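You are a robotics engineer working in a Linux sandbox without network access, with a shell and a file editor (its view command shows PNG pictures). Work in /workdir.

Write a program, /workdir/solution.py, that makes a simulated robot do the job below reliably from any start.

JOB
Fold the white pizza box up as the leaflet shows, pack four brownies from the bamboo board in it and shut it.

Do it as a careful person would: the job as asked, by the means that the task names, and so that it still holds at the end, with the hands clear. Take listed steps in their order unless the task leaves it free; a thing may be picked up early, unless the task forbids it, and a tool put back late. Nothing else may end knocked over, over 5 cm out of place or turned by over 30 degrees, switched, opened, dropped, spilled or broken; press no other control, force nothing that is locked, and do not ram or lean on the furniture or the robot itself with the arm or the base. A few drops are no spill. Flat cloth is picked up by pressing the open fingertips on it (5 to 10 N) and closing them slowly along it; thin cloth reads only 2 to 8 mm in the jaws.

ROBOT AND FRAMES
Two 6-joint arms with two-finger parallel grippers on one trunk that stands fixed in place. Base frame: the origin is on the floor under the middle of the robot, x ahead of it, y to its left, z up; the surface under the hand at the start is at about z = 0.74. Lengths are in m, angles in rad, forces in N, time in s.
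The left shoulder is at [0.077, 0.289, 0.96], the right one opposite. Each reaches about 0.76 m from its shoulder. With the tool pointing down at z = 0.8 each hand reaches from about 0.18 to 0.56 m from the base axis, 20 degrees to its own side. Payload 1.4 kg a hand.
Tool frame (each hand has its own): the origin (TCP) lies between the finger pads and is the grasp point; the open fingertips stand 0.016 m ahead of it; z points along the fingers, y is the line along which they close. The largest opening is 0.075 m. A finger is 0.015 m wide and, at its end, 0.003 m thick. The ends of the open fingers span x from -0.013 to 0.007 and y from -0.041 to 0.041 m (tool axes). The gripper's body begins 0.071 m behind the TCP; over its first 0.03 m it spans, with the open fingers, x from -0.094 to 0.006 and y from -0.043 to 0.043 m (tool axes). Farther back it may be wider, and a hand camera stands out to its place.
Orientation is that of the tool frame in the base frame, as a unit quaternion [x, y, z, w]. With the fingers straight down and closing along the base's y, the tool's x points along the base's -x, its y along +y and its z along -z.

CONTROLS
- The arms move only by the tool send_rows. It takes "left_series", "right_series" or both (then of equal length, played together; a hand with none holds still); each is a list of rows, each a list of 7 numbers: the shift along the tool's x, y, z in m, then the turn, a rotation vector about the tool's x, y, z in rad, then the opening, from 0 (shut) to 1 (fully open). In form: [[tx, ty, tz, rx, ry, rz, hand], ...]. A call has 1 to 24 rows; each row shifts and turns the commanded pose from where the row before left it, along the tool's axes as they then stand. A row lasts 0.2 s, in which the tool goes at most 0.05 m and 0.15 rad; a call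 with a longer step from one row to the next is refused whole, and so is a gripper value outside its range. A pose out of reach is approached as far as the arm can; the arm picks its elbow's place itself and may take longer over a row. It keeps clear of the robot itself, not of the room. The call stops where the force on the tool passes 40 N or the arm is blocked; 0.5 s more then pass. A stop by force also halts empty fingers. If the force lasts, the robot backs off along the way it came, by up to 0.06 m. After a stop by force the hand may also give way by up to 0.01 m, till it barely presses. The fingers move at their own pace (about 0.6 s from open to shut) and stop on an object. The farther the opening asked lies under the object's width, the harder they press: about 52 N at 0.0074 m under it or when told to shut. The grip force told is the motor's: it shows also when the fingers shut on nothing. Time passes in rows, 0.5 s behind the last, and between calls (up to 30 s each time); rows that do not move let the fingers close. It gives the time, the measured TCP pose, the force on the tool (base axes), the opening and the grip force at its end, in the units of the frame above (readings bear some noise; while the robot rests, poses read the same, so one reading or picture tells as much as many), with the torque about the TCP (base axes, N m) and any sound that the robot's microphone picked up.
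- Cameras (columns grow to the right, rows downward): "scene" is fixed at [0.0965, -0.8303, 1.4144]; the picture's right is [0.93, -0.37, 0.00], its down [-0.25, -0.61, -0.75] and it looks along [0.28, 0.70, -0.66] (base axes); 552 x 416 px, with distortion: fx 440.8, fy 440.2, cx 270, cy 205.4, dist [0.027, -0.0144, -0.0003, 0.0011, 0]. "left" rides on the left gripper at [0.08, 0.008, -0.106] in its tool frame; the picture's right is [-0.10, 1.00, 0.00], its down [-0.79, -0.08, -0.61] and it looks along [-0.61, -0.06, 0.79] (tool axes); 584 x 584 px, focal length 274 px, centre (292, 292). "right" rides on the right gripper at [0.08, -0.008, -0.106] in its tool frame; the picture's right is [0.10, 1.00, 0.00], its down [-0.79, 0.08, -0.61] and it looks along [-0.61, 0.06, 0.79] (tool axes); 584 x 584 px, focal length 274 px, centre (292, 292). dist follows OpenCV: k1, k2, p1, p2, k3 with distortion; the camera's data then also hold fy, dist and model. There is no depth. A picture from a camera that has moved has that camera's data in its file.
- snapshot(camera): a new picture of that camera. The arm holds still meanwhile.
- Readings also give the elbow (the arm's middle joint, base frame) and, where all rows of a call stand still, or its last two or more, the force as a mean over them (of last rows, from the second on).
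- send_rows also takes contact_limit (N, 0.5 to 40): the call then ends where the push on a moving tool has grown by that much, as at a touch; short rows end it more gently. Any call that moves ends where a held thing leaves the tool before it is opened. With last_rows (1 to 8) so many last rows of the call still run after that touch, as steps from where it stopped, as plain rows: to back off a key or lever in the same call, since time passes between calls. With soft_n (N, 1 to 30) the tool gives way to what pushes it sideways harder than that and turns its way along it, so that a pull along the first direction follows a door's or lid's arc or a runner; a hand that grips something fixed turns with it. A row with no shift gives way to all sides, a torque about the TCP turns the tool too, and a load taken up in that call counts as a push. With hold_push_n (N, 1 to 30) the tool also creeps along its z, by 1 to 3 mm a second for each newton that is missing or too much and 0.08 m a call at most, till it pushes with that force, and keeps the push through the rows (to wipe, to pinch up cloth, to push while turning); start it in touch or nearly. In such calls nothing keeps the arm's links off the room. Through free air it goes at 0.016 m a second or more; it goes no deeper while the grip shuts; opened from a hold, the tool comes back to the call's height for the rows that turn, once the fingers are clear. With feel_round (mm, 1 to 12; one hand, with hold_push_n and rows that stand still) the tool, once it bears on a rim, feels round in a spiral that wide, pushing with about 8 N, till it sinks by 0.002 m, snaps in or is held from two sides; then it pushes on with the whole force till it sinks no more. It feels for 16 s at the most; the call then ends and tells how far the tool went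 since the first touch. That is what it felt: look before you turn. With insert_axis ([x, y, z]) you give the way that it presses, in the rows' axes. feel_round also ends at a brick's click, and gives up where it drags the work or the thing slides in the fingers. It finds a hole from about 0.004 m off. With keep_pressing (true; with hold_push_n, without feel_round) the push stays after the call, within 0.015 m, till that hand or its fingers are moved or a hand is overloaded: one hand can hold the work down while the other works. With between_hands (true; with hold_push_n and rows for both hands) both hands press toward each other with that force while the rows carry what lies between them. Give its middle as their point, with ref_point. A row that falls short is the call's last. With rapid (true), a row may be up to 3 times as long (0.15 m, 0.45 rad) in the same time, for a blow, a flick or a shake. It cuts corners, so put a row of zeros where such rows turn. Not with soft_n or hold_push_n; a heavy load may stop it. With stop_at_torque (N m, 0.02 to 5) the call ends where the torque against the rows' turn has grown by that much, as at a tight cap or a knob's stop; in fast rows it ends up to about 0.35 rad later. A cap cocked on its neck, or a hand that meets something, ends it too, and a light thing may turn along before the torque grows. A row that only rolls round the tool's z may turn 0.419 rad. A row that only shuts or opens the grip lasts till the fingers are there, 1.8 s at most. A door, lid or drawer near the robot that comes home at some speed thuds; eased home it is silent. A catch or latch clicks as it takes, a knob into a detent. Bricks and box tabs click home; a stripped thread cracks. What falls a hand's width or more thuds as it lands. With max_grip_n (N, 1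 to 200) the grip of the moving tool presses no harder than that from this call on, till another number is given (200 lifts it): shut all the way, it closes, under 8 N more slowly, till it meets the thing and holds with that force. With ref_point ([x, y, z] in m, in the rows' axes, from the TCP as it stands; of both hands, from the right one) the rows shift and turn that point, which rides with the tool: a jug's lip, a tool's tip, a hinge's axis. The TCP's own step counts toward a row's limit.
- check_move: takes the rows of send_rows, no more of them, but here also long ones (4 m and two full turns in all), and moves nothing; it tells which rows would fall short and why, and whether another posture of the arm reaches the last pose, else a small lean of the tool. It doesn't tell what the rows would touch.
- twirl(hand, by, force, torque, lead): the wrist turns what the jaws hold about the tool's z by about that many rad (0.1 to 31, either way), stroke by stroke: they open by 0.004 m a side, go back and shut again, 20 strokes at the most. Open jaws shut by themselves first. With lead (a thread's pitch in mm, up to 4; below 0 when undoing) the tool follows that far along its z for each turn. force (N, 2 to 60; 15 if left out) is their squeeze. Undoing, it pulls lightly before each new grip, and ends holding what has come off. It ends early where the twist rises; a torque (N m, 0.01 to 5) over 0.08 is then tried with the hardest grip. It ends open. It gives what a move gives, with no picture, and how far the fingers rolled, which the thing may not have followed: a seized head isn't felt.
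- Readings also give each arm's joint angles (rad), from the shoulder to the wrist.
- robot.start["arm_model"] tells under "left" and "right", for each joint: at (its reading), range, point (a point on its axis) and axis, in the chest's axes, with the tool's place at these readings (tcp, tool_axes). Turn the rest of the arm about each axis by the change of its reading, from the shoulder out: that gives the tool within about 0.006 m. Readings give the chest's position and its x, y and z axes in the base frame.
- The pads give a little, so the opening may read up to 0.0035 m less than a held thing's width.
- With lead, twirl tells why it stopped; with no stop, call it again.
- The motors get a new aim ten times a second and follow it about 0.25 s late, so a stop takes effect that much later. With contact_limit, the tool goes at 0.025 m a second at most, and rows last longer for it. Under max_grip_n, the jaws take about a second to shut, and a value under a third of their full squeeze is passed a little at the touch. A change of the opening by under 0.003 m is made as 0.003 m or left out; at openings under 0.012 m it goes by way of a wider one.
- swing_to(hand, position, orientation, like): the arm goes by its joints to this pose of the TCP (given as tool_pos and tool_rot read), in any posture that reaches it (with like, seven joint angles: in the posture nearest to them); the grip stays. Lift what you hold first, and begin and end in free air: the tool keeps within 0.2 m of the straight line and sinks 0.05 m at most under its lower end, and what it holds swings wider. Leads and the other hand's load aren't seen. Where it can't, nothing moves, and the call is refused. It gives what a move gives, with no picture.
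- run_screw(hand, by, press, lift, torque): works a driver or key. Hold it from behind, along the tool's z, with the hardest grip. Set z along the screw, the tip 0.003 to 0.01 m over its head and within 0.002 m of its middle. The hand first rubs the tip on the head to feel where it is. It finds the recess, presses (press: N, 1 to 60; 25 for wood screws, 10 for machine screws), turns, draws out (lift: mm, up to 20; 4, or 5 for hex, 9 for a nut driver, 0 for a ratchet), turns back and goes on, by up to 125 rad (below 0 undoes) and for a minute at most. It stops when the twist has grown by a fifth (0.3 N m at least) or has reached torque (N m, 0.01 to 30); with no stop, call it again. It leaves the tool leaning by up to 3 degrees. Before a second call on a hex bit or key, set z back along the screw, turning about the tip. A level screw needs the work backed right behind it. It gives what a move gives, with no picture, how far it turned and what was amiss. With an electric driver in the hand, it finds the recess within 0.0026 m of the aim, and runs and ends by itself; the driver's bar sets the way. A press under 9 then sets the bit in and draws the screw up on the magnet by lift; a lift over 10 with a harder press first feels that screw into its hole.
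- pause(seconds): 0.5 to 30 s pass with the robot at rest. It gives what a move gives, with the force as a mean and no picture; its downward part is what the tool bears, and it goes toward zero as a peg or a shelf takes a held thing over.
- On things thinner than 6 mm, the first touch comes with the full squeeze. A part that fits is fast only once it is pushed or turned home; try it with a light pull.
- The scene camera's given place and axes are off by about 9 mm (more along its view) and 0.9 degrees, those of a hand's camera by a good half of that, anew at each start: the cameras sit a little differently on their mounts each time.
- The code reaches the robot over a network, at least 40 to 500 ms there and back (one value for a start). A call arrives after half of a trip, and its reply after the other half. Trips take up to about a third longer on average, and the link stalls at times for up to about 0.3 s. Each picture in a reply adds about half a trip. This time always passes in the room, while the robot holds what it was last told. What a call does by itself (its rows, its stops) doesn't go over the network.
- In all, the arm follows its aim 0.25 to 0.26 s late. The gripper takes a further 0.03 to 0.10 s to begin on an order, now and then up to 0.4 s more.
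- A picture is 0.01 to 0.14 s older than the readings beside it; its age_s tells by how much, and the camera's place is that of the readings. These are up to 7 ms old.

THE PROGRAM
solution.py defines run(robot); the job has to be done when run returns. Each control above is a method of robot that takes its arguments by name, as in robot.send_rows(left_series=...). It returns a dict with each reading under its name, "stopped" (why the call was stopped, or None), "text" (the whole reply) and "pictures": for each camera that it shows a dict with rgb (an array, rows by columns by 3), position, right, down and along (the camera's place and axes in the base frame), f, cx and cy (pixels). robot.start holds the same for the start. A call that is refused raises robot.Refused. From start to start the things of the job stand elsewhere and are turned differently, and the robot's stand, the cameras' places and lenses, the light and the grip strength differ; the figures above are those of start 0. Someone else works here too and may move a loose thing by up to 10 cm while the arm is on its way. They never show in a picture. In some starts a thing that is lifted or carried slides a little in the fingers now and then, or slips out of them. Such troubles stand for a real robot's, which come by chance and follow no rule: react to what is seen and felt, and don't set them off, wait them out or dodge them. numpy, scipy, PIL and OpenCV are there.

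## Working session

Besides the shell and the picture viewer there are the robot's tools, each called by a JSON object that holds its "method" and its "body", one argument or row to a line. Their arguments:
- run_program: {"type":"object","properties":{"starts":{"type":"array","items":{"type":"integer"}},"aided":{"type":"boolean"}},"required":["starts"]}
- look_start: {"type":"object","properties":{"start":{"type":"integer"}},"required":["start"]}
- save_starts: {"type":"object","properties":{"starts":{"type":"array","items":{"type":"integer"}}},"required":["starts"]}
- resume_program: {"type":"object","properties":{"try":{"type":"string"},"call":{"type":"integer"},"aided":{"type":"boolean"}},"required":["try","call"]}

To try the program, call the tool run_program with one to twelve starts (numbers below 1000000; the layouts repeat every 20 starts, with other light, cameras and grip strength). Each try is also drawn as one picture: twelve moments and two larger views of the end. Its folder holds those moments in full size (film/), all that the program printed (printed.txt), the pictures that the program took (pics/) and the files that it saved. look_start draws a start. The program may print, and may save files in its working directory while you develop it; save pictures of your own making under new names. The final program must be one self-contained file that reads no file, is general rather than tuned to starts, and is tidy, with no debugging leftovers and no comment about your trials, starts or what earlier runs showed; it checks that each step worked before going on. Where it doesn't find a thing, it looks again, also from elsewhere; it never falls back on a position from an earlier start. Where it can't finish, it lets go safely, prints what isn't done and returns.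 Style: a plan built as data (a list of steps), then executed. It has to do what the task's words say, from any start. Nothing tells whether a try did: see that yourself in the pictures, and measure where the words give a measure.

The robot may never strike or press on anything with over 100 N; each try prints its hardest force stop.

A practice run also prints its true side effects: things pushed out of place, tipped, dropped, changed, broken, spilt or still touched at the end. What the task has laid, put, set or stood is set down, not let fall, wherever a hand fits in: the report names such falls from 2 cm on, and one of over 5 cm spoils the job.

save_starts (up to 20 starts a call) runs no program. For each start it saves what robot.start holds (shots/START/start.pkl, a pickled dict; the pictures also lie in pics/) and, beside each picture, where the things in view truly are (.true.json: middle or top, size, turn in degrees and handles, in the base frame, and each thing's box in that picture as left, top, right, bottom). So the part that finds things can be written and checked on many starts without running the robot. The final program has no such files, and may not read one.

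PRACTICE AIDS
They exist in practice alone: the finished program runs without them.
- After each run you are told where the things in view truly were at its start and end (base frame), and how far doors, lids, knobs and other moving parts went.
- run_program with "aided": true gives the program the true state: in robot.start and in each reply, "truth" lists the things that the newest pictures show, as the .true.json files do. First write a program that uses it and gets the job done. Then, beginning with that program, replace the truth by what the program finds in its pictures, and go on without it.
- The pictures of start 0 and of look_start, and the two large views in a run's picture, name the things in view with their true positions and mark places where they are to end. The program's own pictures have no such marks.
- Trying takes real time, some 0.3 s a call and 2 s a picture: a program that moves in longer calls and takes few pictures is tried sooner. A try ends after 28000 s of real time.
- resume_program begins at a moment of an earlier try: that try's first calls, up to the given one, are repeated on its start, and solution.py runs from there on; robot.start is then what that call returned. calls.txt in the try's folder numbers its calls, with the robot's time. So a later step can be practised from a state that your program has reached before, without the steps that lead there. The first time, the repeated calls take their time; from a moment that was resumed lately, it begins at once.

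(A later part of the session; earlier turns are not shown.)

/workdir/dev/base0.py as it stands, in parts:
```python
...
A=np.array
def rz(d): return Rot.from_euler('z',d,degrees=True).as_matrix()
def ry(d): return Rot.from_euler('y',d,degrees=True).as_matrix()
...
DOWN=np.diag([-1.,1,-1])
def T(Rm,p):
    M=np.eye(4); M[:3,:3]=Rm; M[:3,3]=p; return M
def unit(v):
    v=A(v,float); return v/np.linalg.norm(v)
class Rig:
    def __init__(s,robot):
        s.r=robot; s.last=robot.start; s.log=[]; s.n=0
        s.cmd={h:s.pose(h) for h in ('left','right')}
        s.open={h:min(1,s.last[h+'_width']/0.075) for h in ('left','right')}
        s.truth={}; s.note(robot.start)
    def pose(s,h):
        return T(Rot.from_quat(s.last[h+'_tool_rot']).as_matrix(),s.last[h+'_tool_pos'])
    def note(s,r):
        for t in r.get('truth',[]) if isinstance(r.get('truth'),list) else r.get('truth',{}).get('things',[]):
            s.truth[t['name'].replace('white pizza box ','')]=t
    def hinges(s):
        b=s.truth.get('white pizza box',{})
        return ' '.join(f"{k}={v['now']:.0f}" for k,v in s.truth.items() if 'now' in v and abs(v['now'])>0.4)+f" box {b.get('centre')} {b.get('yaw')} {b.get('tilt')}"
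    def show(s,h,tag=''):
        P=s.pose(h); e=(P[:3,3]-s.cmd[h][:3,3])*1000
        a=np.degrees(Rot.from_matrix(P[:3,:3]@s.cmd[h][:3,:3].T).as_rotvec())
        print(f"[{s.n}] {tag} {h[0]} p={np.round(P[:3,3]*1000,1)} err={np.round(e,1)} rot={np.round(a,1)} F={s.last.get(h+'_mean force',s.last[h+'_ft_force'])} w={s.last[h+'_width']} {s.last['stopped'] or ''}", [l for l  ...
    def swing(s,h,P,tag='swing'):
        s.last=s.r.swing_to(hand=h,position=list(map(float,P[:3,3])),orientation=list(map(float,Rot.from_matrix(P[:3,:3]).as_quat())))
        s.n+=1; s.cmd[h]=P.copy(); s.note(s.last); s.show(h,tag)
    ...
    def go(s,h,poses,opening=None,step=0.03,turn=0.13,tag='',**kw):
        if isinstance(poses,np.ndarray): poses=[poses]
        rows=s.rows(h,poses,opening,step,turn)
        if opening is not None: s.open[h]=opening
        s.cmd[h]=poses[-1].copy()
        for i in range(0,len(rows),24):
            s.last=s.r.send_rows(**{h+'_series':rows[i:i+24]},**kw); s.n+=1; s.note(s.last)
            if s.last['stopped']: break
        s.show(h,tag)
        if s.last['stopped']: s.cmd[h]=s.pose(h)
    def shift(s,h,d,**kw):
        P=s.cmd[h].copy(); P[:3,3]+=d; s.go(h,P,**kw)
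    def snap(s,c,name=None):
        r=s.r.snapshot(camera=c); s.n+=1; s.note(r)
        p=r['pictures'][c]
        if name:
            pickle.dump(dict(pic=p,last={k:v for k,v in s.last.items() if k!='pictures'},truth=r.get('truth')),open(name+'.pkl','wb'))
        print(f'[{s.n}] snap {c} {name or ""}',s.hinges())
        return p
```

View /workdir/tmp/a.png

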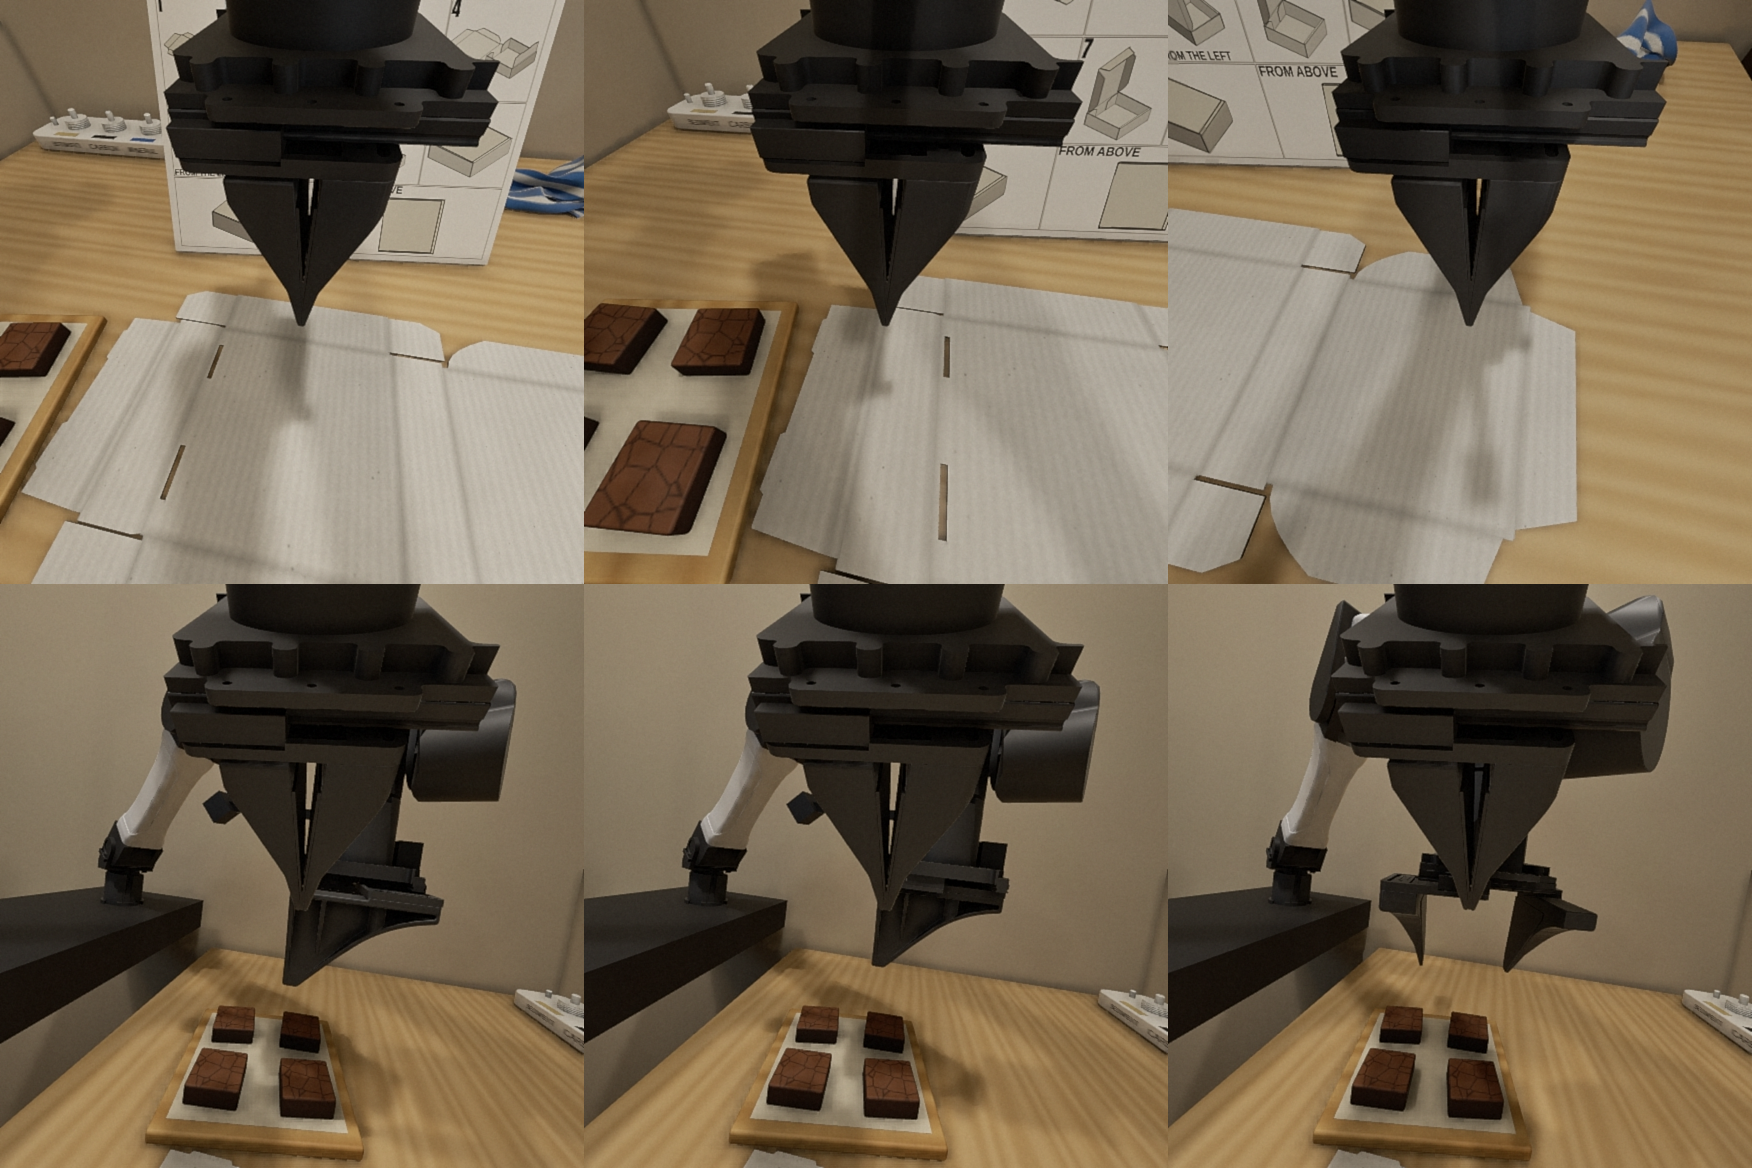

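```bash
cd /workdir; cat > dev/rect.py <<'EOF'
import numpy as np, cv2, pickle
def project(p,X):
    d=X-np.array(p['position']); x=d@np.array(p['right']); y=d@np.array(p['down']); z=d@np.array(p['along'])
    x=x/z; y=y/z
    if 'dist' in p:
        k1,k2,p1,p2,k3=p['dist']; r=x*x+y*y; q=1+k1*r+k2*r*r+k3*r**3
        x,y=x*q+2*p1*x*y+p2*(r+2*x*x),y*q+p1*(r+2*y*y)+2*p2*x*y
    return np.stack([p['f']*x+p['cx'],p.get('fy',p['f'])*y+p['cy']],-1)
def rect(p,o,yaw,z=0.743,s=3000,ur=(-.16,.16),vr=(-.40,.22)):
    v,u=np.meshgrid(np.arange(vr[1],vr[0],-1/s),np.arange(ur[1],ur[0],-1/s))
    c,sn=np.cos(yaw),np.sin(yaw)
    X=np.stack([o[0]+c*u-sn*v,o[1]+sn*u+c*v,0*u+z],-1)
    uv=project(p,X).astype(np.float32)
    return cv2.remap(p['rgb'],uv[...,0],uv[...,1],cv2.INTER_CUBIC)
def grid(im,s=3000,ur=(-.16,.16),vr=(-.40,.22)):
    im=im.copy()
    for v in np.arange(-0.4,0.22,0.02):
        x=int(round((vr[1]-v)*s)); cv2.line(im,(x,0),(x,8),(255,0,0),1); cv2.putText(im,f'{v*1000:.0f}',(x-12,22),0,0.4,(255,0,0))
    for u in np.arange(-0.16,0.16,0.02):
        y=int(round((ur[1]-u)*s)); cv2.line(im,(0,y),(8,y),(255,0,0),1); cv2.putText(im,f'{u*1000:.0f}',(10,y+4),0,0.4,(255,0,0))
    return im
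EOF
python3 -c "
import sys; sys.path.insert(0,'dev')
from rect import *
from PIL import Image
ims=[]
for n in ['g0','g1']:
    p=pickle.load(open(f'runs/003_start0/{n}.pkl','rb'))['pic']
    ims.append(grid(rect(p,(0.3967,-0.1866),np.radians(-2.3))))
Image.fromarray(np.vstack(ims)).save('tmp/a.png')
"
```

```text
(no output)
```

View /workdir/tmp/a.png

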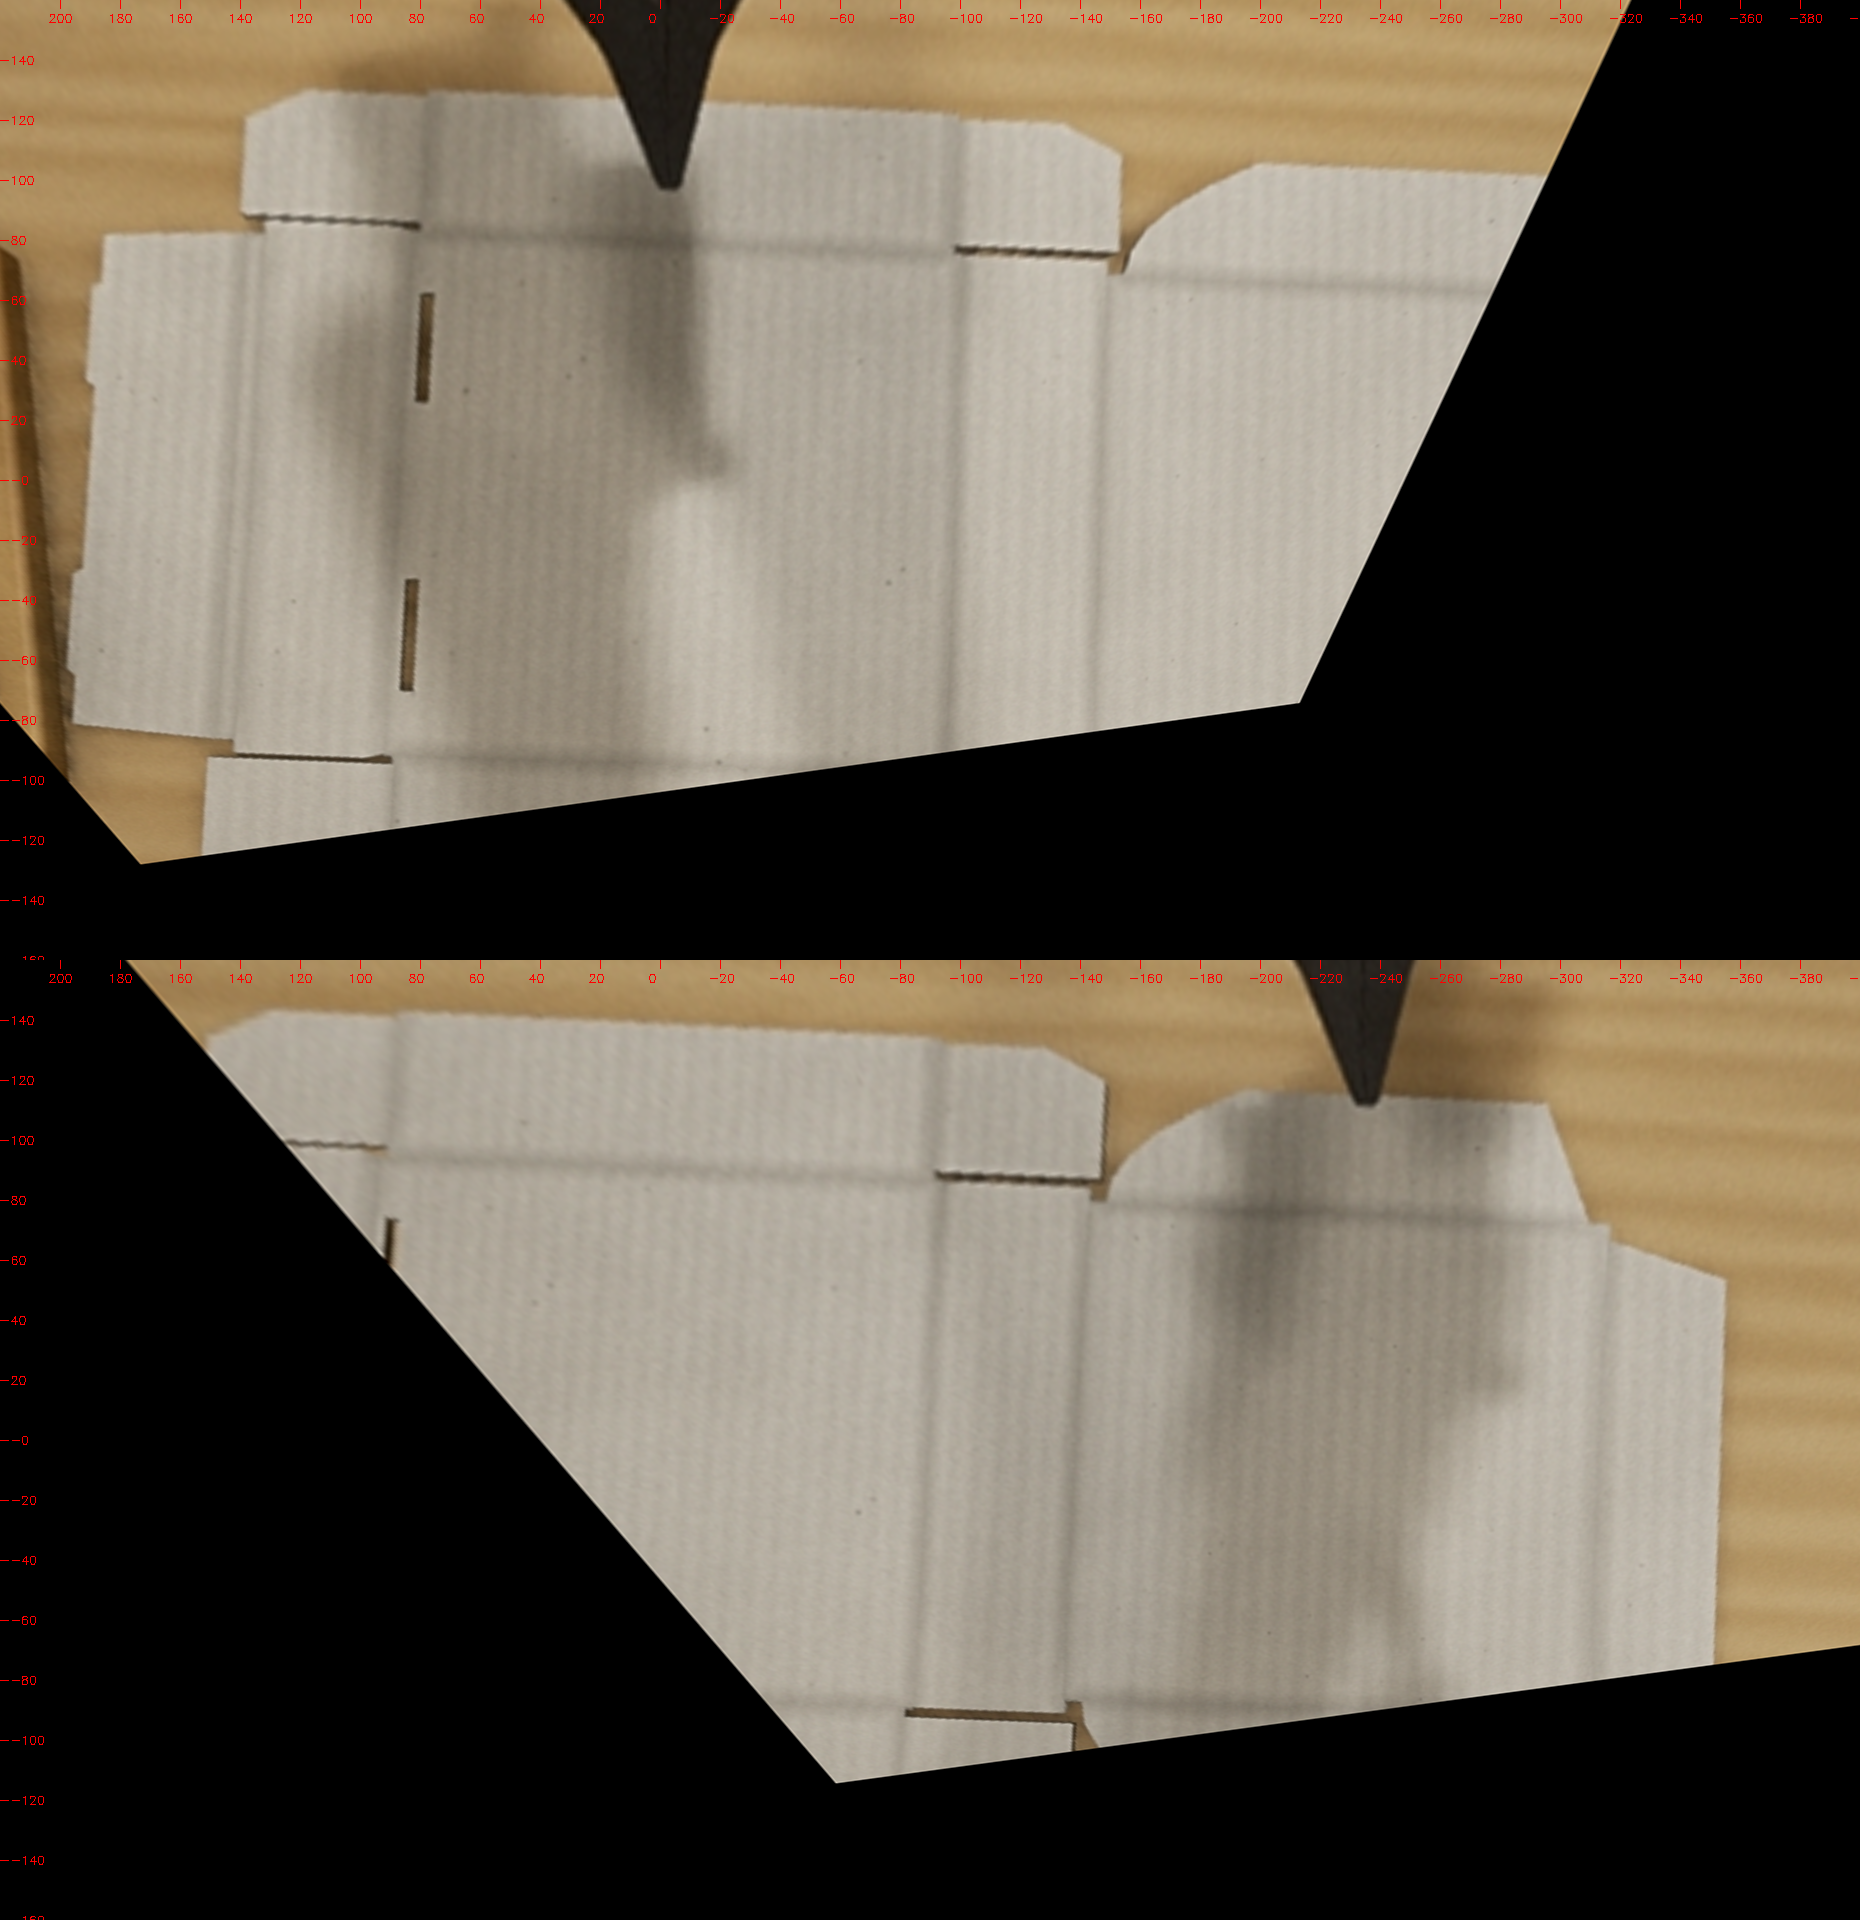

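```bash
cd /workdir; cat > dev/kin0.py <<'EOF'
class Arm:
    """Analytic kinematics from the arm model."""
    def __init__(s,model,chest):
        k=[0,1,3,4,5,6]
        s.at=A(model['at'])[k]; s.rng=A(model['range'])[k]; s.pt=A(model['point'])[k]+A(chest); s.ax=A([unit(a) for a in A(model['axis'])[k]])
        s.T0=T(A(model['tool_axes']).T,A(model['tcp'])+A(chest))
        u,_,vt=np.linalg.svd(s.T0[:3,:3]); s.T0[:3,:3]=u@vt
    def fk(s,q,jac=False):
        M=np.eye(4); pts=[]; axs=[]
        for i in range(6):
            pts.append(M[:3,:3]@s.pt[i]+M[:3,3]); axs.append(M[:3,:3]@s.ax[i])
            Rm=cv2.Rodrigues(s.ax[i]*(q[i]-s.at[i]))[0]
            M=M@T(Rm,s.pt[i]-Rm@s.pt[i])
        M=M@s.T0
        if jac:
            axs=A(axs); pts=A(pts)
            return M,np.vstack([np.cross(axs,M[:3,3]-pts).T,axs.T]),pts
        return M
    def ik(s,P,q=None):
        q=s.at.copy() if q is None else A(q,float)
        for it in range(60):
            M,J,_=s.fk(q,True)
            e=np.r_[P[:3,3]-M[:3,3],cv2.Rodrigues(P[:3,:3]@M[:3,:3].T)[0].ravel()*0.2]
            if np.linalg.norm(e)<1e-5: break
            J[3:]*=0.2
            dq=np.linalg.solve(J.T@J+1e-5*np.eye(6),J.T@e)
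            q=q+dq*min(1,0.3/np.abs(dq).max())
        margin=np.minimum(q-s.rng[:,0],s.rng[:,1]-q)
        return q,(margin.min() if np.linalg.norm(e)<1e-3 else -9)
EOF
cat > dev/off.py <<'EOF'
exec(open('/workdir/dev/base0.py').read()); exec(open('/workdir/dev/kin0.py').read())
S0=pickle.load(open('/workdir/shots/0/start.pkl','rb'))
ARM={h:Arm(S0['arm_model'][h],S0['chest position']) for h in ('left','right')}
def tip(Rm,p): return T(Rm,A(p)-Rm@A([0,0,0.016]))
EOF
python3 -c "
exec(open('dev/off.py').read())
print('left: min outward tilt for tip at z=.743; cols y; per roll 0,+90,-90')
for x in (0.30,0.39,0.48):
  row=[]
  for y in (0.1,0,-0.05,-0.1,-0.15,-0.2,-0.25,-0.3):
    az=np.degrees(np.arctan2(y-0.3,x-0.06)); c=[]
    for roll in (0,90,-90):
      for t in range(0,80,5):
        q,m=ARM['left'].ik(tip(rz(az)@ry(-t)@rz(roll)@DOWN,[x,y,0.743]))
        if m>0.1: c.append(t); break
      else: c.append(None)
    row.append((y,c))
  print(x,row)
print('right: tilt range (outward +)')
for z in (0.743,0.80,0.9,0.97):
 for x in (0.25,0.30,0.39,0.48,0.53):
  row=[]
  for y in (0.15,0,-0.1,-0.2,-0.3,-0.55):
    az=np.degrees(np.arctan2(y+0.3,x-0.06))
    ok=[t for t in range(-60,90,5) if ARM['right'].ik(tip(rz(az)@ry(-t)@DOWN,[x,y,z]))[1]>0.05]
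    row.append((y,(min(ok),max(ok)) if ok else None))
  print(z,x,row)
"

```

```text
left: min outward tilt for tip at z=.743; cols y; per roll 0,+90,-90
0.3 [(0.1, [0, 0, 0]), (0, [0, 0, 0]), (-0.05, [0, 0, 0]), (-0.1, [0, 0, 0]), (-0.15, [5, 0, 0]), (-0.2, [15, 5, 5]), (-0.25, [25, 15, 15]), (-0.3, [35, 30, 30])]
0.39 [(0.1, [0, 0, 0]), (0, [0, 0, 0]), (-0.05, [0, 0, 0]), (-0.1, [10, 0, 0]), (-0.15, [15, 10, 10]), (-0.2, [25, 15, 15]), (-0.25, [35, 25, 25]), (-0.3, [45, 40, 40])]
0.48 [(0.1, [0, 0, 0]), (0, [10, 0, 0]), (-0.05, [15, 5, 5]), (-0.1, [20, 15, 15]), (-0.15, [30, 20, 20]), (-0.2, [40, 30, 30]), (-0.25, [50, 40, 40]), (-0.3, [60, 55, 55])]
right: tilt range (outward +)
0.743 0.25 [(0.15, (0, 70)), (0, (-25, 60)), (-0.1, (-40, 45)), (-0.2, (-50, 30)), (-0.3, (-55, 25)), (-0.55, (-35, 55))]
0.743 0.3 [(0.15, (5, 75)), (0, (-20, 60)), (-0.1, (-35, 55)), (-0.2, (-45, 40)), (-0.3, (-45, 35)), (-0.55, (-25, 60))]
0.743 0.39 [(0.15, (15, 80)), (0, (-10, 65)), (-0.1, (-20, 60)), (-0.2, (-25, 55)), (-0.3, (-30, 55)), (-0.55, (-15, 65))]
0.743 0.48 [(0.15, (30, 85)), (0, (10, 75)), (-0.1, (-5, 70)), (-0.2, (-10, 65)), (-0.3, (-15, 65)), (-0.55, (0, 70))]
0.743 0.53 [(0.15, (40, 85)), (0, (15, 80)), (-0.1, (5, 75)), (-0.2, (0, 70)), (-0.3, (0, 70)), (-0.55, (10, 75))]
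0.8 0.25 [(0.15, (5, 75)), (0, (-20, 65)), (-0.1, (-35, 45)), (-0.2, (-45, 35)), (-0.3, (-50, 30)), (-0.55, (-30, 55))]
0.8 0.3 [(0.15, (10, 80)), (0, (-15, 70)), (-0.1, (-30, 55)), (-0.2, (-40, 45)), (-0.3, (-40, 40)), (-0.55, (-25, 65))]
0.8 0.39 [(0.15, (20, 85)), (0, (-5, 75)), (-0.1, (-15, 70)), (-0.2, (-25, 65)), (-0.3, (-25, 60)), (-0.55, (-10, 70))]
0.8 0.48 [(0.15, (30, 85)), (0, (10, 80)), (-0.1, (0, 75)), (-0.2, (-10, 70)), (-0.3, (-10, 70)), (-0.55, (5, 75))]
0.8 0.53 [(0.15, (40, 85)), (0, (20, 85)), (-0.1, (10, 80)), (-0.2, (0, 75)), (-0.3, (0, 75)), (-0.55, (15, 80))]
0.9 0.25 [(0.15, (10, 85)), (0, (-10, 75)), (-0.1, (-20, 65)), (-0.2, (-30, 60)), (-0.3, (-30, 55)), (-0.55, (-15, 65))]
0.9 0.3 [(0.15, (15, 85)), (0, (-5, 80)), (-0.1, (-15, 65)), (-0.2, (-20, 60)), (-0.3, (-25, 60)), (-0.55, (-10, 75))]
0.9 0.39 [(0.15, (25, 85)), (0, (5, 85)), (-0.1, (-5, 80)), (-0.2, (-10, 75)), (-0.3, (-15, 70)), (-0.55, (0, 85))]
0.9 0.48 [(0.15, (35, 85)), (0, (15, 85)), (-0.1, (5, 85)), (-0.2, (0, 85)), (-0.3, (0, 85)), (-0.55, (10, 85))]
0.9 0.53 [(0.15, (45, 85)), (0, (25, 85)), (-0.1, (15, 85)), (-0.2, (10, 85)), (-0.3, (10, 85)), (-0.55, (20, 85))]
0.97 0.25 [(0.15, (20, 85)), (0, (0, 85)), (-0.1, (-5, 80)), (-0.2, (-10, 70)), (-0.3, (-10, 65)), (-0.55, (0, 80))]
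0.97 0.3 [(0.15, (25, 85)), (0, (5, 85)), (-0.1, (0, 80)), (-0.2, (-5, 80)), (-0.3, (-5, 75)), (-0.55, (0, 85))]
0.97 0.39 [(0.15, (30, 85)), (0, (15, 85)), (-0.1, (5, 85)), (-0.2, (0, 85)), (-0.3, (0, 80)), (-0.55, (10, 85))]
0.97 0.48 [(0.15, (45, 85)), (0, (25, 85)), (-0.1, (15, 85)), (-0.2, (10, 85)), (-0.3, (10, 85)), (-0.55, (20, 85))]
0.97 0.53 [(0.15, (50, 85)), (0, (30, 85)), (-0.1, (25, 85)), (-0.2, (20, 85)), (-0.3, (15, 85)), (-0.55, (25, 85))]
```

```bash
cd /workdir; python3 - <<'EOF'
s=open('dev/base0.py').read()
s=s.replace("class Rig:","LOG=[]\ndef say(*a):\n    LOG.append(' '.join(str(x) for x in a)); open('log.txt','w').write('\\n'.join(LOG)+'\\n')\ndef tip(Rm,p): return T(Rm,A(p)-Rm@A([0,0,0.016]))\nclass Rig:")
a=s.index("        print(f\"[{s.n}] {tag}"); b=s.index("    def swing")
s=s[:a]+'''        tp=np.linalg.inv(s.B)@P@A([0,0,.016,1]); F=s.B[:3,:3].T@A(s.last.get(h+'_mean force',s.last[h+'_ft_force']))
        x=[l[:110] for l in s.last['text'].split('\\n') if not l.startswith(('left_','right_','chest','time','left joints','right joints','stops so'))]
        f=lambda v,d=0:'('+','.join(f'{k:.{d}f}' for k in v)+')'
        say(f"[{s.n}] {tag} {h[0]} tip{f(tp[:3]*1000,1)} err{f(s.B[:3,:3].T@e)} rot{f(a)} F{f(F)} w{s.last[h+'_width']*1000:.0f} |",s.hinges(),x or '')
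'''+s[b:]
s=s.replace("s.truth={}; s.note(robot.start)","""s.truth={}; s.note(robot.start); s.B=np.eye(4); s.box()
    def box(s):
        b=s.truth.get('white pizza box')
        if b: s.B=T(rz(b['yaw']+180),[b['centre'][0],b['centre'][1],0.74])
    def at(s,Rm,p): return tip(Rm,(s.B@A([*(A(p)/1000),1]))[:3])""")
s=s.replace("if s.last['stopped']: s.cmd[h]=s.pose(h)","if s.last['stopped'] or 'out of reach' in s.last['text']: s.cmd[h]=s.pose(h)")
s=s.replace("print(f'[{s.n}] snap {c} {name or \"\"}',s.hinges())","say(f'[{s.n}] snap {c} {name or \"\"}',s.hinges())")
s=s.replace("f\"{k}={v['now']:.0f}\"","f\"{''.join(w[0] for w in k.split())}={v['now']:.0f}\"")
s=s.replace("f\" box {b.get('centre')} {b.get('yaw')} {b.get('tilt')}\"","f\" box{[round(c*1000) for c in b.get('centre',[])]} {b.get('yaw')} {b.get('tilt')}\"")
open('dev/base0.py','w').write(s)
EOF
cat > dev/e2.py <<'EOF'
def run(robot):
    g=Rig(robot); Rb=g.B[:3,:3]
    RL=rz(-55)@ry(-25)@DOWN; RR=Rb@ry(-10)@DOWN
    g.go('right',g.at(RR,[150,-20,100]),opening=0)
    g.go('left',[g.at(RL,[-20,55,150]),g.at(RL,[-20,55,20])],opening=0)
    g.go('left',g.at(RL,[-20,55,-6]),step=0.01)
    g.go('right',g.at(RR,[150,-20,15]))
    g.go('right',g.at(RR,[150,-20,-2]),step=0.01)
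    g.snap('right','a0'); g.snap('scene')
    for u in (144,140,137,134,131,128):
        g.go('right',g.at(RR,[u,-20,-2]))
    g.snap('right','a1'); g.snap('scene')
    for a in (3,6,10,15,22,30,45,60,75,90,105,120,135):
        r=41 if a<50 else 36
        g.go('right',g.at(RR,[86.5+r*np.cos(np.radians(a)),-20,r*np.sin(np.radians(a))]))
        if a in (10,30,90,135): g.snap('right',f'b{a}'); g.snap('scene')
    g.shift('right',[0,0,0.07]); g.snap('scene')
    g.last=robot.pause(seconds=10); g.note(g.last); g.snap('scene')
    g.last=robot.pause(seconds=30); g.note(g.last); g.snap('scene')
EOF
cat dev/base0.py dev/e2.py > solution.py
```

```text
(no output)
```

{"method": "run_program", "body": {
  "starts": [0],
  "aided": true
}}

```text
start 0: the program ran to its end; ended at 69 s after 42 calls; force stops 0; side effects: bake box is still touched; picture: runs/004_start0/film.png
truly, at the start (base frame, m): white pizza box middle [0.397, -0.187, 0.741], turned 178.0 degrees; brownie middle [0.341, 0.063, 0.762], turned -86.0 degrees; white pizza box inside top [0.397, -0.188, 0.743], turned 178.0 degrees; brownie middle [0.426, 0.071, 0.762], turned -81.0 degrees; brownie middle [0.417, 0.157, 0.762], turned -88.0 degrees; brownie middle [0.333, 0.148, 0.762], turned -79.0 degrees; bamboo board middle [0.38, 0.11, 0.746], turned -83.0 degrees; white pizza box right side middle [0.286, -0.182, 0.741], turned to 0.0 degrees (shut 90.0, open 0.0); white pizza box front wall middle [0.402, -0.071, 0.741], turned to -0.0 degrees (shut 90.0, open 0.0); white pizza box right front ear middle [0.291, -0.065, 0.741], turned to -0.0 degrees (shut 90.0, open 0.0); white pizza box back wall middle [0.392, -0.302, 0.741], turned to -0.0 degrees (shut 90.0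, open 0.0); white pizza box wall top middle [0.403, -0.044, 0.741], turned to -0.0 degrees (shut 90.0, open 0.0); white pizza box right back ear middle [0.282, -0.297, 0.741], turned to 0.0 degrees (shut 90.0, open 0.0); white pizza box left side middle [0.507, -0.191, 0.741], turned to 0.0 degrees (shut 90.0, open 0.0); white pizza box inner wall middle [0.404, -0.017, 0.741], turned to 0.0 degrees (shut 90.0, open 0.0); white pizza box left front ear middle [0.512, -0.074, 0.741], turned to -0.0 degrees (shut 90.0, open 0.0)
truly, at the end (base frame, m): white pizza box middle [0.398, -0.188, 0.741], turned 178.0 degrees; brownie middle [0.341, 0.063, 0.762], turned -86.0 degrees; white pizza box inside top [0.397, -0.189, 0.743], turned 178.0 degrees; brownie middle [0.426, 0.071, 0.762], turned -81.0 degrees; brownie middle [0.417, 0.157, 0.762], turned -88.0 degrees; brownie middle [0.333, 0.148, 0.762], turned -79.0 degrees; white pizza box front wall middle [0.402, -0.072, 0.741], turned to 0.0 degrees (shut 90.0, open 0.0); white pizza box wall top middle [0.403, -0.044, 0.742], turned to -0.0 degrees (shut 90.0, open 0.0); white pizza box right front ear middle [0.292, -0.066, 0.741], turned to 0.0 degrees (shut 90.0, open 0.0); white pizza box right side middle [0.287, -0.183, 0.741], turned to 0.0 degrees (shut 90.0, open 0.0); white pizza box inner wall middle [0.405, -0.018, 0.742], turned to -0.0 degrees (shut 90.0, open 0.0); white pizza box left side middle [0.508, -0.192, 0.742], turned to 1.1 degrees (shut 90.0, open 0.0); white pizza box left front ear middle [0.513, -0.075, 0.742], turned to -0.0 degrees (shut 90.0, open 0.0); white pizza box left back ear middle [0.503, -0.307, 0.742], turned to -0.0 degrees (shut 90.0, open 0.0); white pizza box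 back wall middle [0.393, -0.303, 0.741], turned to 0.0 degrees (shut 90.0, open 0.0); white pizza box right back ear middle [0.282, -0.298, 0.741], turned to 0.0 degrees (shut 90.0, open 0.0)
truly, parts that move: white pizza box right side turns from 90 (shut) to 0 (open) degrees: 0 at the start, 0 to 0 on the way, 0 at the end; white pizza box front wall turns from 90 (shut) to 0 (open) degrees: -0 at the start, -0 to -0 on the way, 0 at the end; white pizza box right front ear turns from 90 (shut) to 0 (open) degrees: -0 at the start, -0 to -0 on the way, 0 at the end; white pizza box back wall turns from 90 (shut) to 0 (open) degrees: -0 at the start, -0 to -0 on the way, 0 at the end; white pizza box wall top turns from 90 (shut) to 0 (open) degrees: -0 at the start, -0 to -0 on the way, -0 at the end; white pizza box right back ear turns from 90 (shut) to 0 (open) degrees: 0 at the start, 0 to 0 on the way, 0 at the end; white pizza box left side turns from 90 (shut) to 0 (open) degrees: 0 at the start, 0 to 3.7 on the way, 1.1 at the end; white pizza box inner wall turns from 90 (shut) to 0 (open) degrees: 0 at the start, 0 to 0 on the way, -0 at the end
```

```bash
cd /workdir; cat $(ls -d runs/* | tail -1)/log.txt
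```

```text
[1]  r tip(148.8,-19.8,99.5) err(-1,0,-0) rot(0,0,0) F(-1,0,0) w0 |  box[397, -187, 741] 178.0 0 
[2]  l tip(-19.0,53.8,20.9) err(1,-1,1) rot(-0,-0,0) F(1,-2,0) w0 |  box[397, -187, 741] 178.0 0 
[3]  l tip(-21.2,55.4,6.1) err(-1,0,12) rot(0,0,0) F(-5,7,20) w0 |  box[397, -187, 741] 178.0 0 
[4]  r tip(149.7,-19.2,16.5) err(-0,1,2) rot(0,-0,0) F(-2,-1,0) w0 |  box[397, -187, 741] 178.0 0 
[5]  r tip(149.5,-19.5,-0.2) err(-0,1,2) rot(0,0,0) F(-1,0,4) w0 |  box[397, -187, 741] 178.0 0 
[6] snap right a0  box[397, -187, 741] 178.0 0
[7] snap scene   box[397, -187, 741] 178.0 0
[8]  r tip(149.2,-18.3,0.2) err(5,2,2) rot(0,-1,0) F(3,1,3) w0 |  box[397, -187, 741] 178.0 0 
[9]  r tip(148.9,-18.1,0.1) err(8,2,2) rot(0,-2,0) F(4,1,2) w0 |  box[397, -187, 741] 178.0 0 
[10]  r tip(148.2,-18.1,-0.0) err(11,2,2) rot(0,-3,0) F(4,0,2) w0 |  box[397, -187, 741] 178.0 0 
[11]  r tip(146.4,-17.8,0.1) err(12,2,2) rot(0,-3,0) F(5,1,1) w0 |  box[397, -187, 741] 178.0 0 
[12]  r tip(143.8,-18.0,0.3) err(12,2,2) rot(0,-3,0) F(6,1,1) w0 |  box[397, -187, 741] 178.0 0 
[13]  r tip(141.5,-17.8,0.0) err(13,2,2) rot(0,-3,0) F(4,-0,2) w0 |  box[397, -187, 741] 178.0 0 
[14] snap right a1  box[397, -187, 741] 178.0 0
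[15] snap scene   box[397, -187, 741] 178.0 0
[16]  r tip(139.7,-18.0,2.3) err(12,2,-0) rot(0,-3,0) F(5,-1,-1) w0 | ls=2 box[397, -187, 741] 178.0 0 
[17]  r tip(139.5,-18.3,3.8) err(12,2,-1) rot(0,-3,0) F(4,0,-2) w0 | ls=4 box[397, -187, 741] 178.0 0 
[18]  r tip(129.1,-20.7,7.2) err(2,-1,0) rot(-0,-0,0) F(2,0,-0) w0 | ls=1 box[397, -187, 741] 178.0 0 
[19] snap right b10 ls=1 box[397, -187, 741] 178.0 0
[20] snap scene  ls=1 box[397, -187, 741] 178.0 0
[21]  r tip(126.9,-20.4,9.9) err(1,-0,-1) rot(-0,-0,0) F(1,1,0) w0 | ls=1 box[397, -187, 741] 178.0 0 
[22]  r tip(125.1,-21.2,14.2) err(1,-1,-1) rot(-0,-0,0) F(2,-1,-0) w0 | ls=1 box[397, -187, 741] 178.0 0 
[23]  r tip(122.1,-20.9,20.4) err(0,-1,-0) rot(-0,-0,0) F(3,-0,-1) w0 | ls=1 box[397, -187, 741] 178.0 0 
[24] snap right b30 ls=1 box[397, -187, 741] 178.0 0
[25] snap scene  ls=1 box[397, -187, 741] 178.0 0
[26]  r tip(117.0,-21.4,28.8) err(2,-1,-0) rot(-0,-0,0) F(2,0,-0) w0 | ls=1 box[397, -187, 741] 178.0 0 
[27]  r tip(104.8,-21.9,31.1) err(0,-2,-0) rot(-0,0,0) F(4,1,-2) w0 | ls=1 box[397, -187, 741] 178.0 0 
[28]  r tip(95.4,-21.8,33.6) err(-0,-2,-1) rot(-0,0,0) F(1,0,0) w0 | ls=1 box[397, -187, 741] 178.0 0 
[29]  r tip(86.1,-21.2,34.6) err(-0,-1,-1) rot(-0,0,0) F(2,0,-0) w0 | ls=1 box[397, -187, 741] 178.0 0 
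[30] snap right b90 ls=1 box[397, -187, 741] 178.0 0
[31] snap scene  ls=1 box[397, -187, 741] 178.0 0
[32]  r tip(77.4,-21.5,33.7) err(0,-2,-1) rot(0,0,0) F(2,-0,-0) w0 | ls=1 box[397, -187, 741] 178.0 0 
[33]  r tip(68.0,-20.0,29.8) err(-0,-0,-1) rot(0,0,0) F(3,-0,-1) w0 | ls=1 box[397, -187, 741] 178.0 0 
[34]  r tip(60.7,-20.1,24.5) err(-0,-0,-1) rot(0,0,0) F(3,-1,-1) w0 | ls=1 box[397, -187, 741] 178.0 0 
[35] snap right b135 ls=1 box[397, -187, 741] 178.0 0
[36] snap scene  ls=1 box[397, -187, 741] 178.0 0
[37]  r tip(60.3,-20.4,95.0) err(-1,-0,-0) rot(0,0,0) F(1,0,-1) w0 | ls=1 box[397, -187, 741] 178.0 0 
[38] snap scene  ls=1 box[397, -187, 741] 178.0 0
[39] snap scene  ls=1 box[397, -187, 741] 178.0 0
[40] snap scene  ls=1 box[398, -188, 741] 178.0 0
```

```bash
cd /workdir; cat > dev/e3.py <<'EOF'
def run(robot):
    g=Rig(robot); Rb=g.B[:3,:3]
    RL=rz(-55)@ry(-25)@DOWN
    g.go('right',g.at(Rb@DOWN,[-100,-50,120]),opening=0)
    g.go('left',[g.at(RL,[30,65,150]),g.at(RL,[30,65,20])],opening=0)
    g.go('left',g.at(RL,[30,65,-4]),step=0.01)
    g.snap('scene')
    v=-40
    for name,yaw,tilt,op in [('open',-90,0,0.5),('open',-90,10,0.5),('open',-90,20,0.5),('shut',-90,20,0),('shut',-90,35,0),('back',0,30,0)]:
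        say('==',name,yaw,tilt)
        RR=Rb@ry(-tilt)@rz(yaw)@DOWN
        # the finger that works is the one on the robot's side; with a tilt it is the lower one
        off=(Rb@ry(-tilt))@A([op*0.0375,0,0])
        def at(p):
            P=g.at(RR,p); P[:3,3]+=off; return P
        g.go('right',at([-148,v,40]),opening=op)
        g.go('right',[at([-148,v,12]),at([-148,v,-1])],step=0.015)
        g.go('right',at([-124,v,-1]),step=0.008)
        g.go('right',at([-124,v,6]),step=0.004)
        g.go('right',at([-122,v,14]),step=0.004)
        g.go('right',at([-122,v,22]),step=0.004)
        if abs(g.truth['right side']['now'])>8: g.snap('right',f'{name}{tilt}')
        g.go('right',[at([-150,v,22]),at([-150,v,50])])
        if abs(g.truth['right side']['now'])>0.5:
            g.go('right',[at([-128,v,50]),at([-128,v,-2])])
            g.go('right',at([-128,v,40]))
EOF
cat dev/base0.py dev/e3.py > solution.py
```

```text
(no output)
```

{"method": "run_program", "body": {
  "starts": [0],
  "aided": true
}}

```text
start 0: the program ran to its end; ended at 55 s after 46 calls; force stops 3, the hardest at 67 N; side effects: none; picture: runs/005_start0/film.png
truly, at the start (base frame, m): white pizza box middle [0.397, -0.187, 0.741], turned 178.0 degrees; brownie middle [0.341, 0.063, 0.762], turned -86.0 degrees; white pizza box inside top [0.397, -0.188, 0.743], turned 178.0 degrees; brownie middle [0.426, 0.071, 0.762], turned -81.0 degrees; brownie middle [0.417, 0.157, 0.762], turned -88.0 degrees; brownie middle [0.333, 0.148, 0.762], turned -79.0 degrees; bamboo board middle [0.38, 0.11, 0.746], turned -83.0 degrees; white pizza box right side middle [0.286, -0.182, 0.741], turned to 0.0 degrees (shut 90.0, open 0.0); white pizza box front wall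 middle [0.402, -0.071, 0.741], turned to -0.0 degrees (shut 90.0, open 0.0); white pizza box right front ear middle [0.291, -0.065, 0.741], turned to -0.0 degrees (shut 90.0, open 0.0); white pizza box back wall middle [0.392, -0.302, 0.741], turned to -0.0 degrees (shut 90.0, open 0.0); white pizza box wall top middle [0.403, -0.044, 0.741], turned to -0.0 degrees (shut 90.0, open 0.0); white pizza box right back ear middle [0.282, -0.297, 0.741], turned to 0.0 degrees (shut 90.0, open 0.0); white pizza box left side middle [0.507, -0.191, 0.741], turned to 0.0 degrees (shut 90.0, open 0.0); white pizza box inner wall middle [0.404, -0.017, 0.741], turned to 0.0 degrees (shut 90.0, open 0.0); white pizza box left front ear middle [0.512, -0.074, 0.741], turned to -0.0 degrees (shut 90.0, open 0.0)
truly, at the end (base frame, m): white pizza box middle [0.397, -0.187, 0.742], turned 178.0 degrees; brownie middle [0.341, 0.063, 0.762], turned -86.0 degrees; white pizza box inside top [0.397, -0.188, 0.743], turned 178.0 degrees; brownie middle [0.426, 0.071, 0.762], turned -81.0 degrees; brownie middle [0.417, 0.157, 0.762], turned -88.0 degrees; brownie middle [0.333, 0.148, 0.762], turned -79.0 degrees; white pizza box front wall middle [0.402, -0.071, 0.742], turned to 0.0 degrees (shut 90.0, open 0.0); white pizza box right side middle [0.286, -0.182, 0.741], turned to -0.0 degrees (shut 90.0, open 0.0); white pizza box wall top middle [0.403, -0.044, 0.742], turned to -0.0 degrees (shut 90.0, open 0.0); white pizza box left front ear middle [0.512, -0.074, 0.742], turned to 0.0 degrees (shut 90.0, open 0.0); white pizza box right back ear middle [0.282, -0.297, 0.742], turned to 0.1 degrees (shut 90.0, open 0.0); white pizza box inner wall middle [0.404, -0.017,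 0.742], turned to -0.0 degrees (shut 90.0, open 0.0); white pizza box left side middle [0.508, -0.192, 0.742], turned to 0.0 degrees (shut 90.0, open 0.0); white pizza box right front ear middle [0.292, -0.065, 0.742], turned to 0.0 degrees (shut 90.0, open 0.0); white pizza box back wall middle [0.392, -0.302, 0.742], turned to 0.0 degrees (shut 90.0, open 0.0); white pizza box right lid wing middle [0.287, -0.412, 0.742], turned to -0.0 degrees (shut 90.0, open 0.0)
truly, parts that move: white pizza box right side turns from 90 (shut) to 0 (open) degrees: 0 at the start, 0 to 0 on the way, -0 at the end; white pizza box front wall turns from 90 (shut) to 0 (open) degrees: -0 at the start, -0 to -0 on the way, 0 at the end; white pizza box right front ear turns from 90 (shut) to 0 (open) degrees: -0 at the start, -0 to -0 on the way, 0 at the end; white pizza box back wall turns from 90 (shut) to 0 (open) degrees: -0 at the start, -0 to -0 on the way, 0 at the end; white pizza box wall top turns from 90 (shut) to 0 (open) degrees: -0 at the start, -0 to -0 on the way, -0 at the end; white pizza box right back ear turns from 90 (shut) to 0 (open) degrees: 0 at the start, 0 to 0.1 on the way, 0.1 at the end; white pizza box left side turns from 90 (shut) to 0 (open) degrees: 0 at the start, 0 to 0 on the way, 0 at the end; white pizza box inner wall turns from 90 (shut) to 0 (open) degrees: 0 at the start, 0 to 0 on the way, -0 at the end
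```

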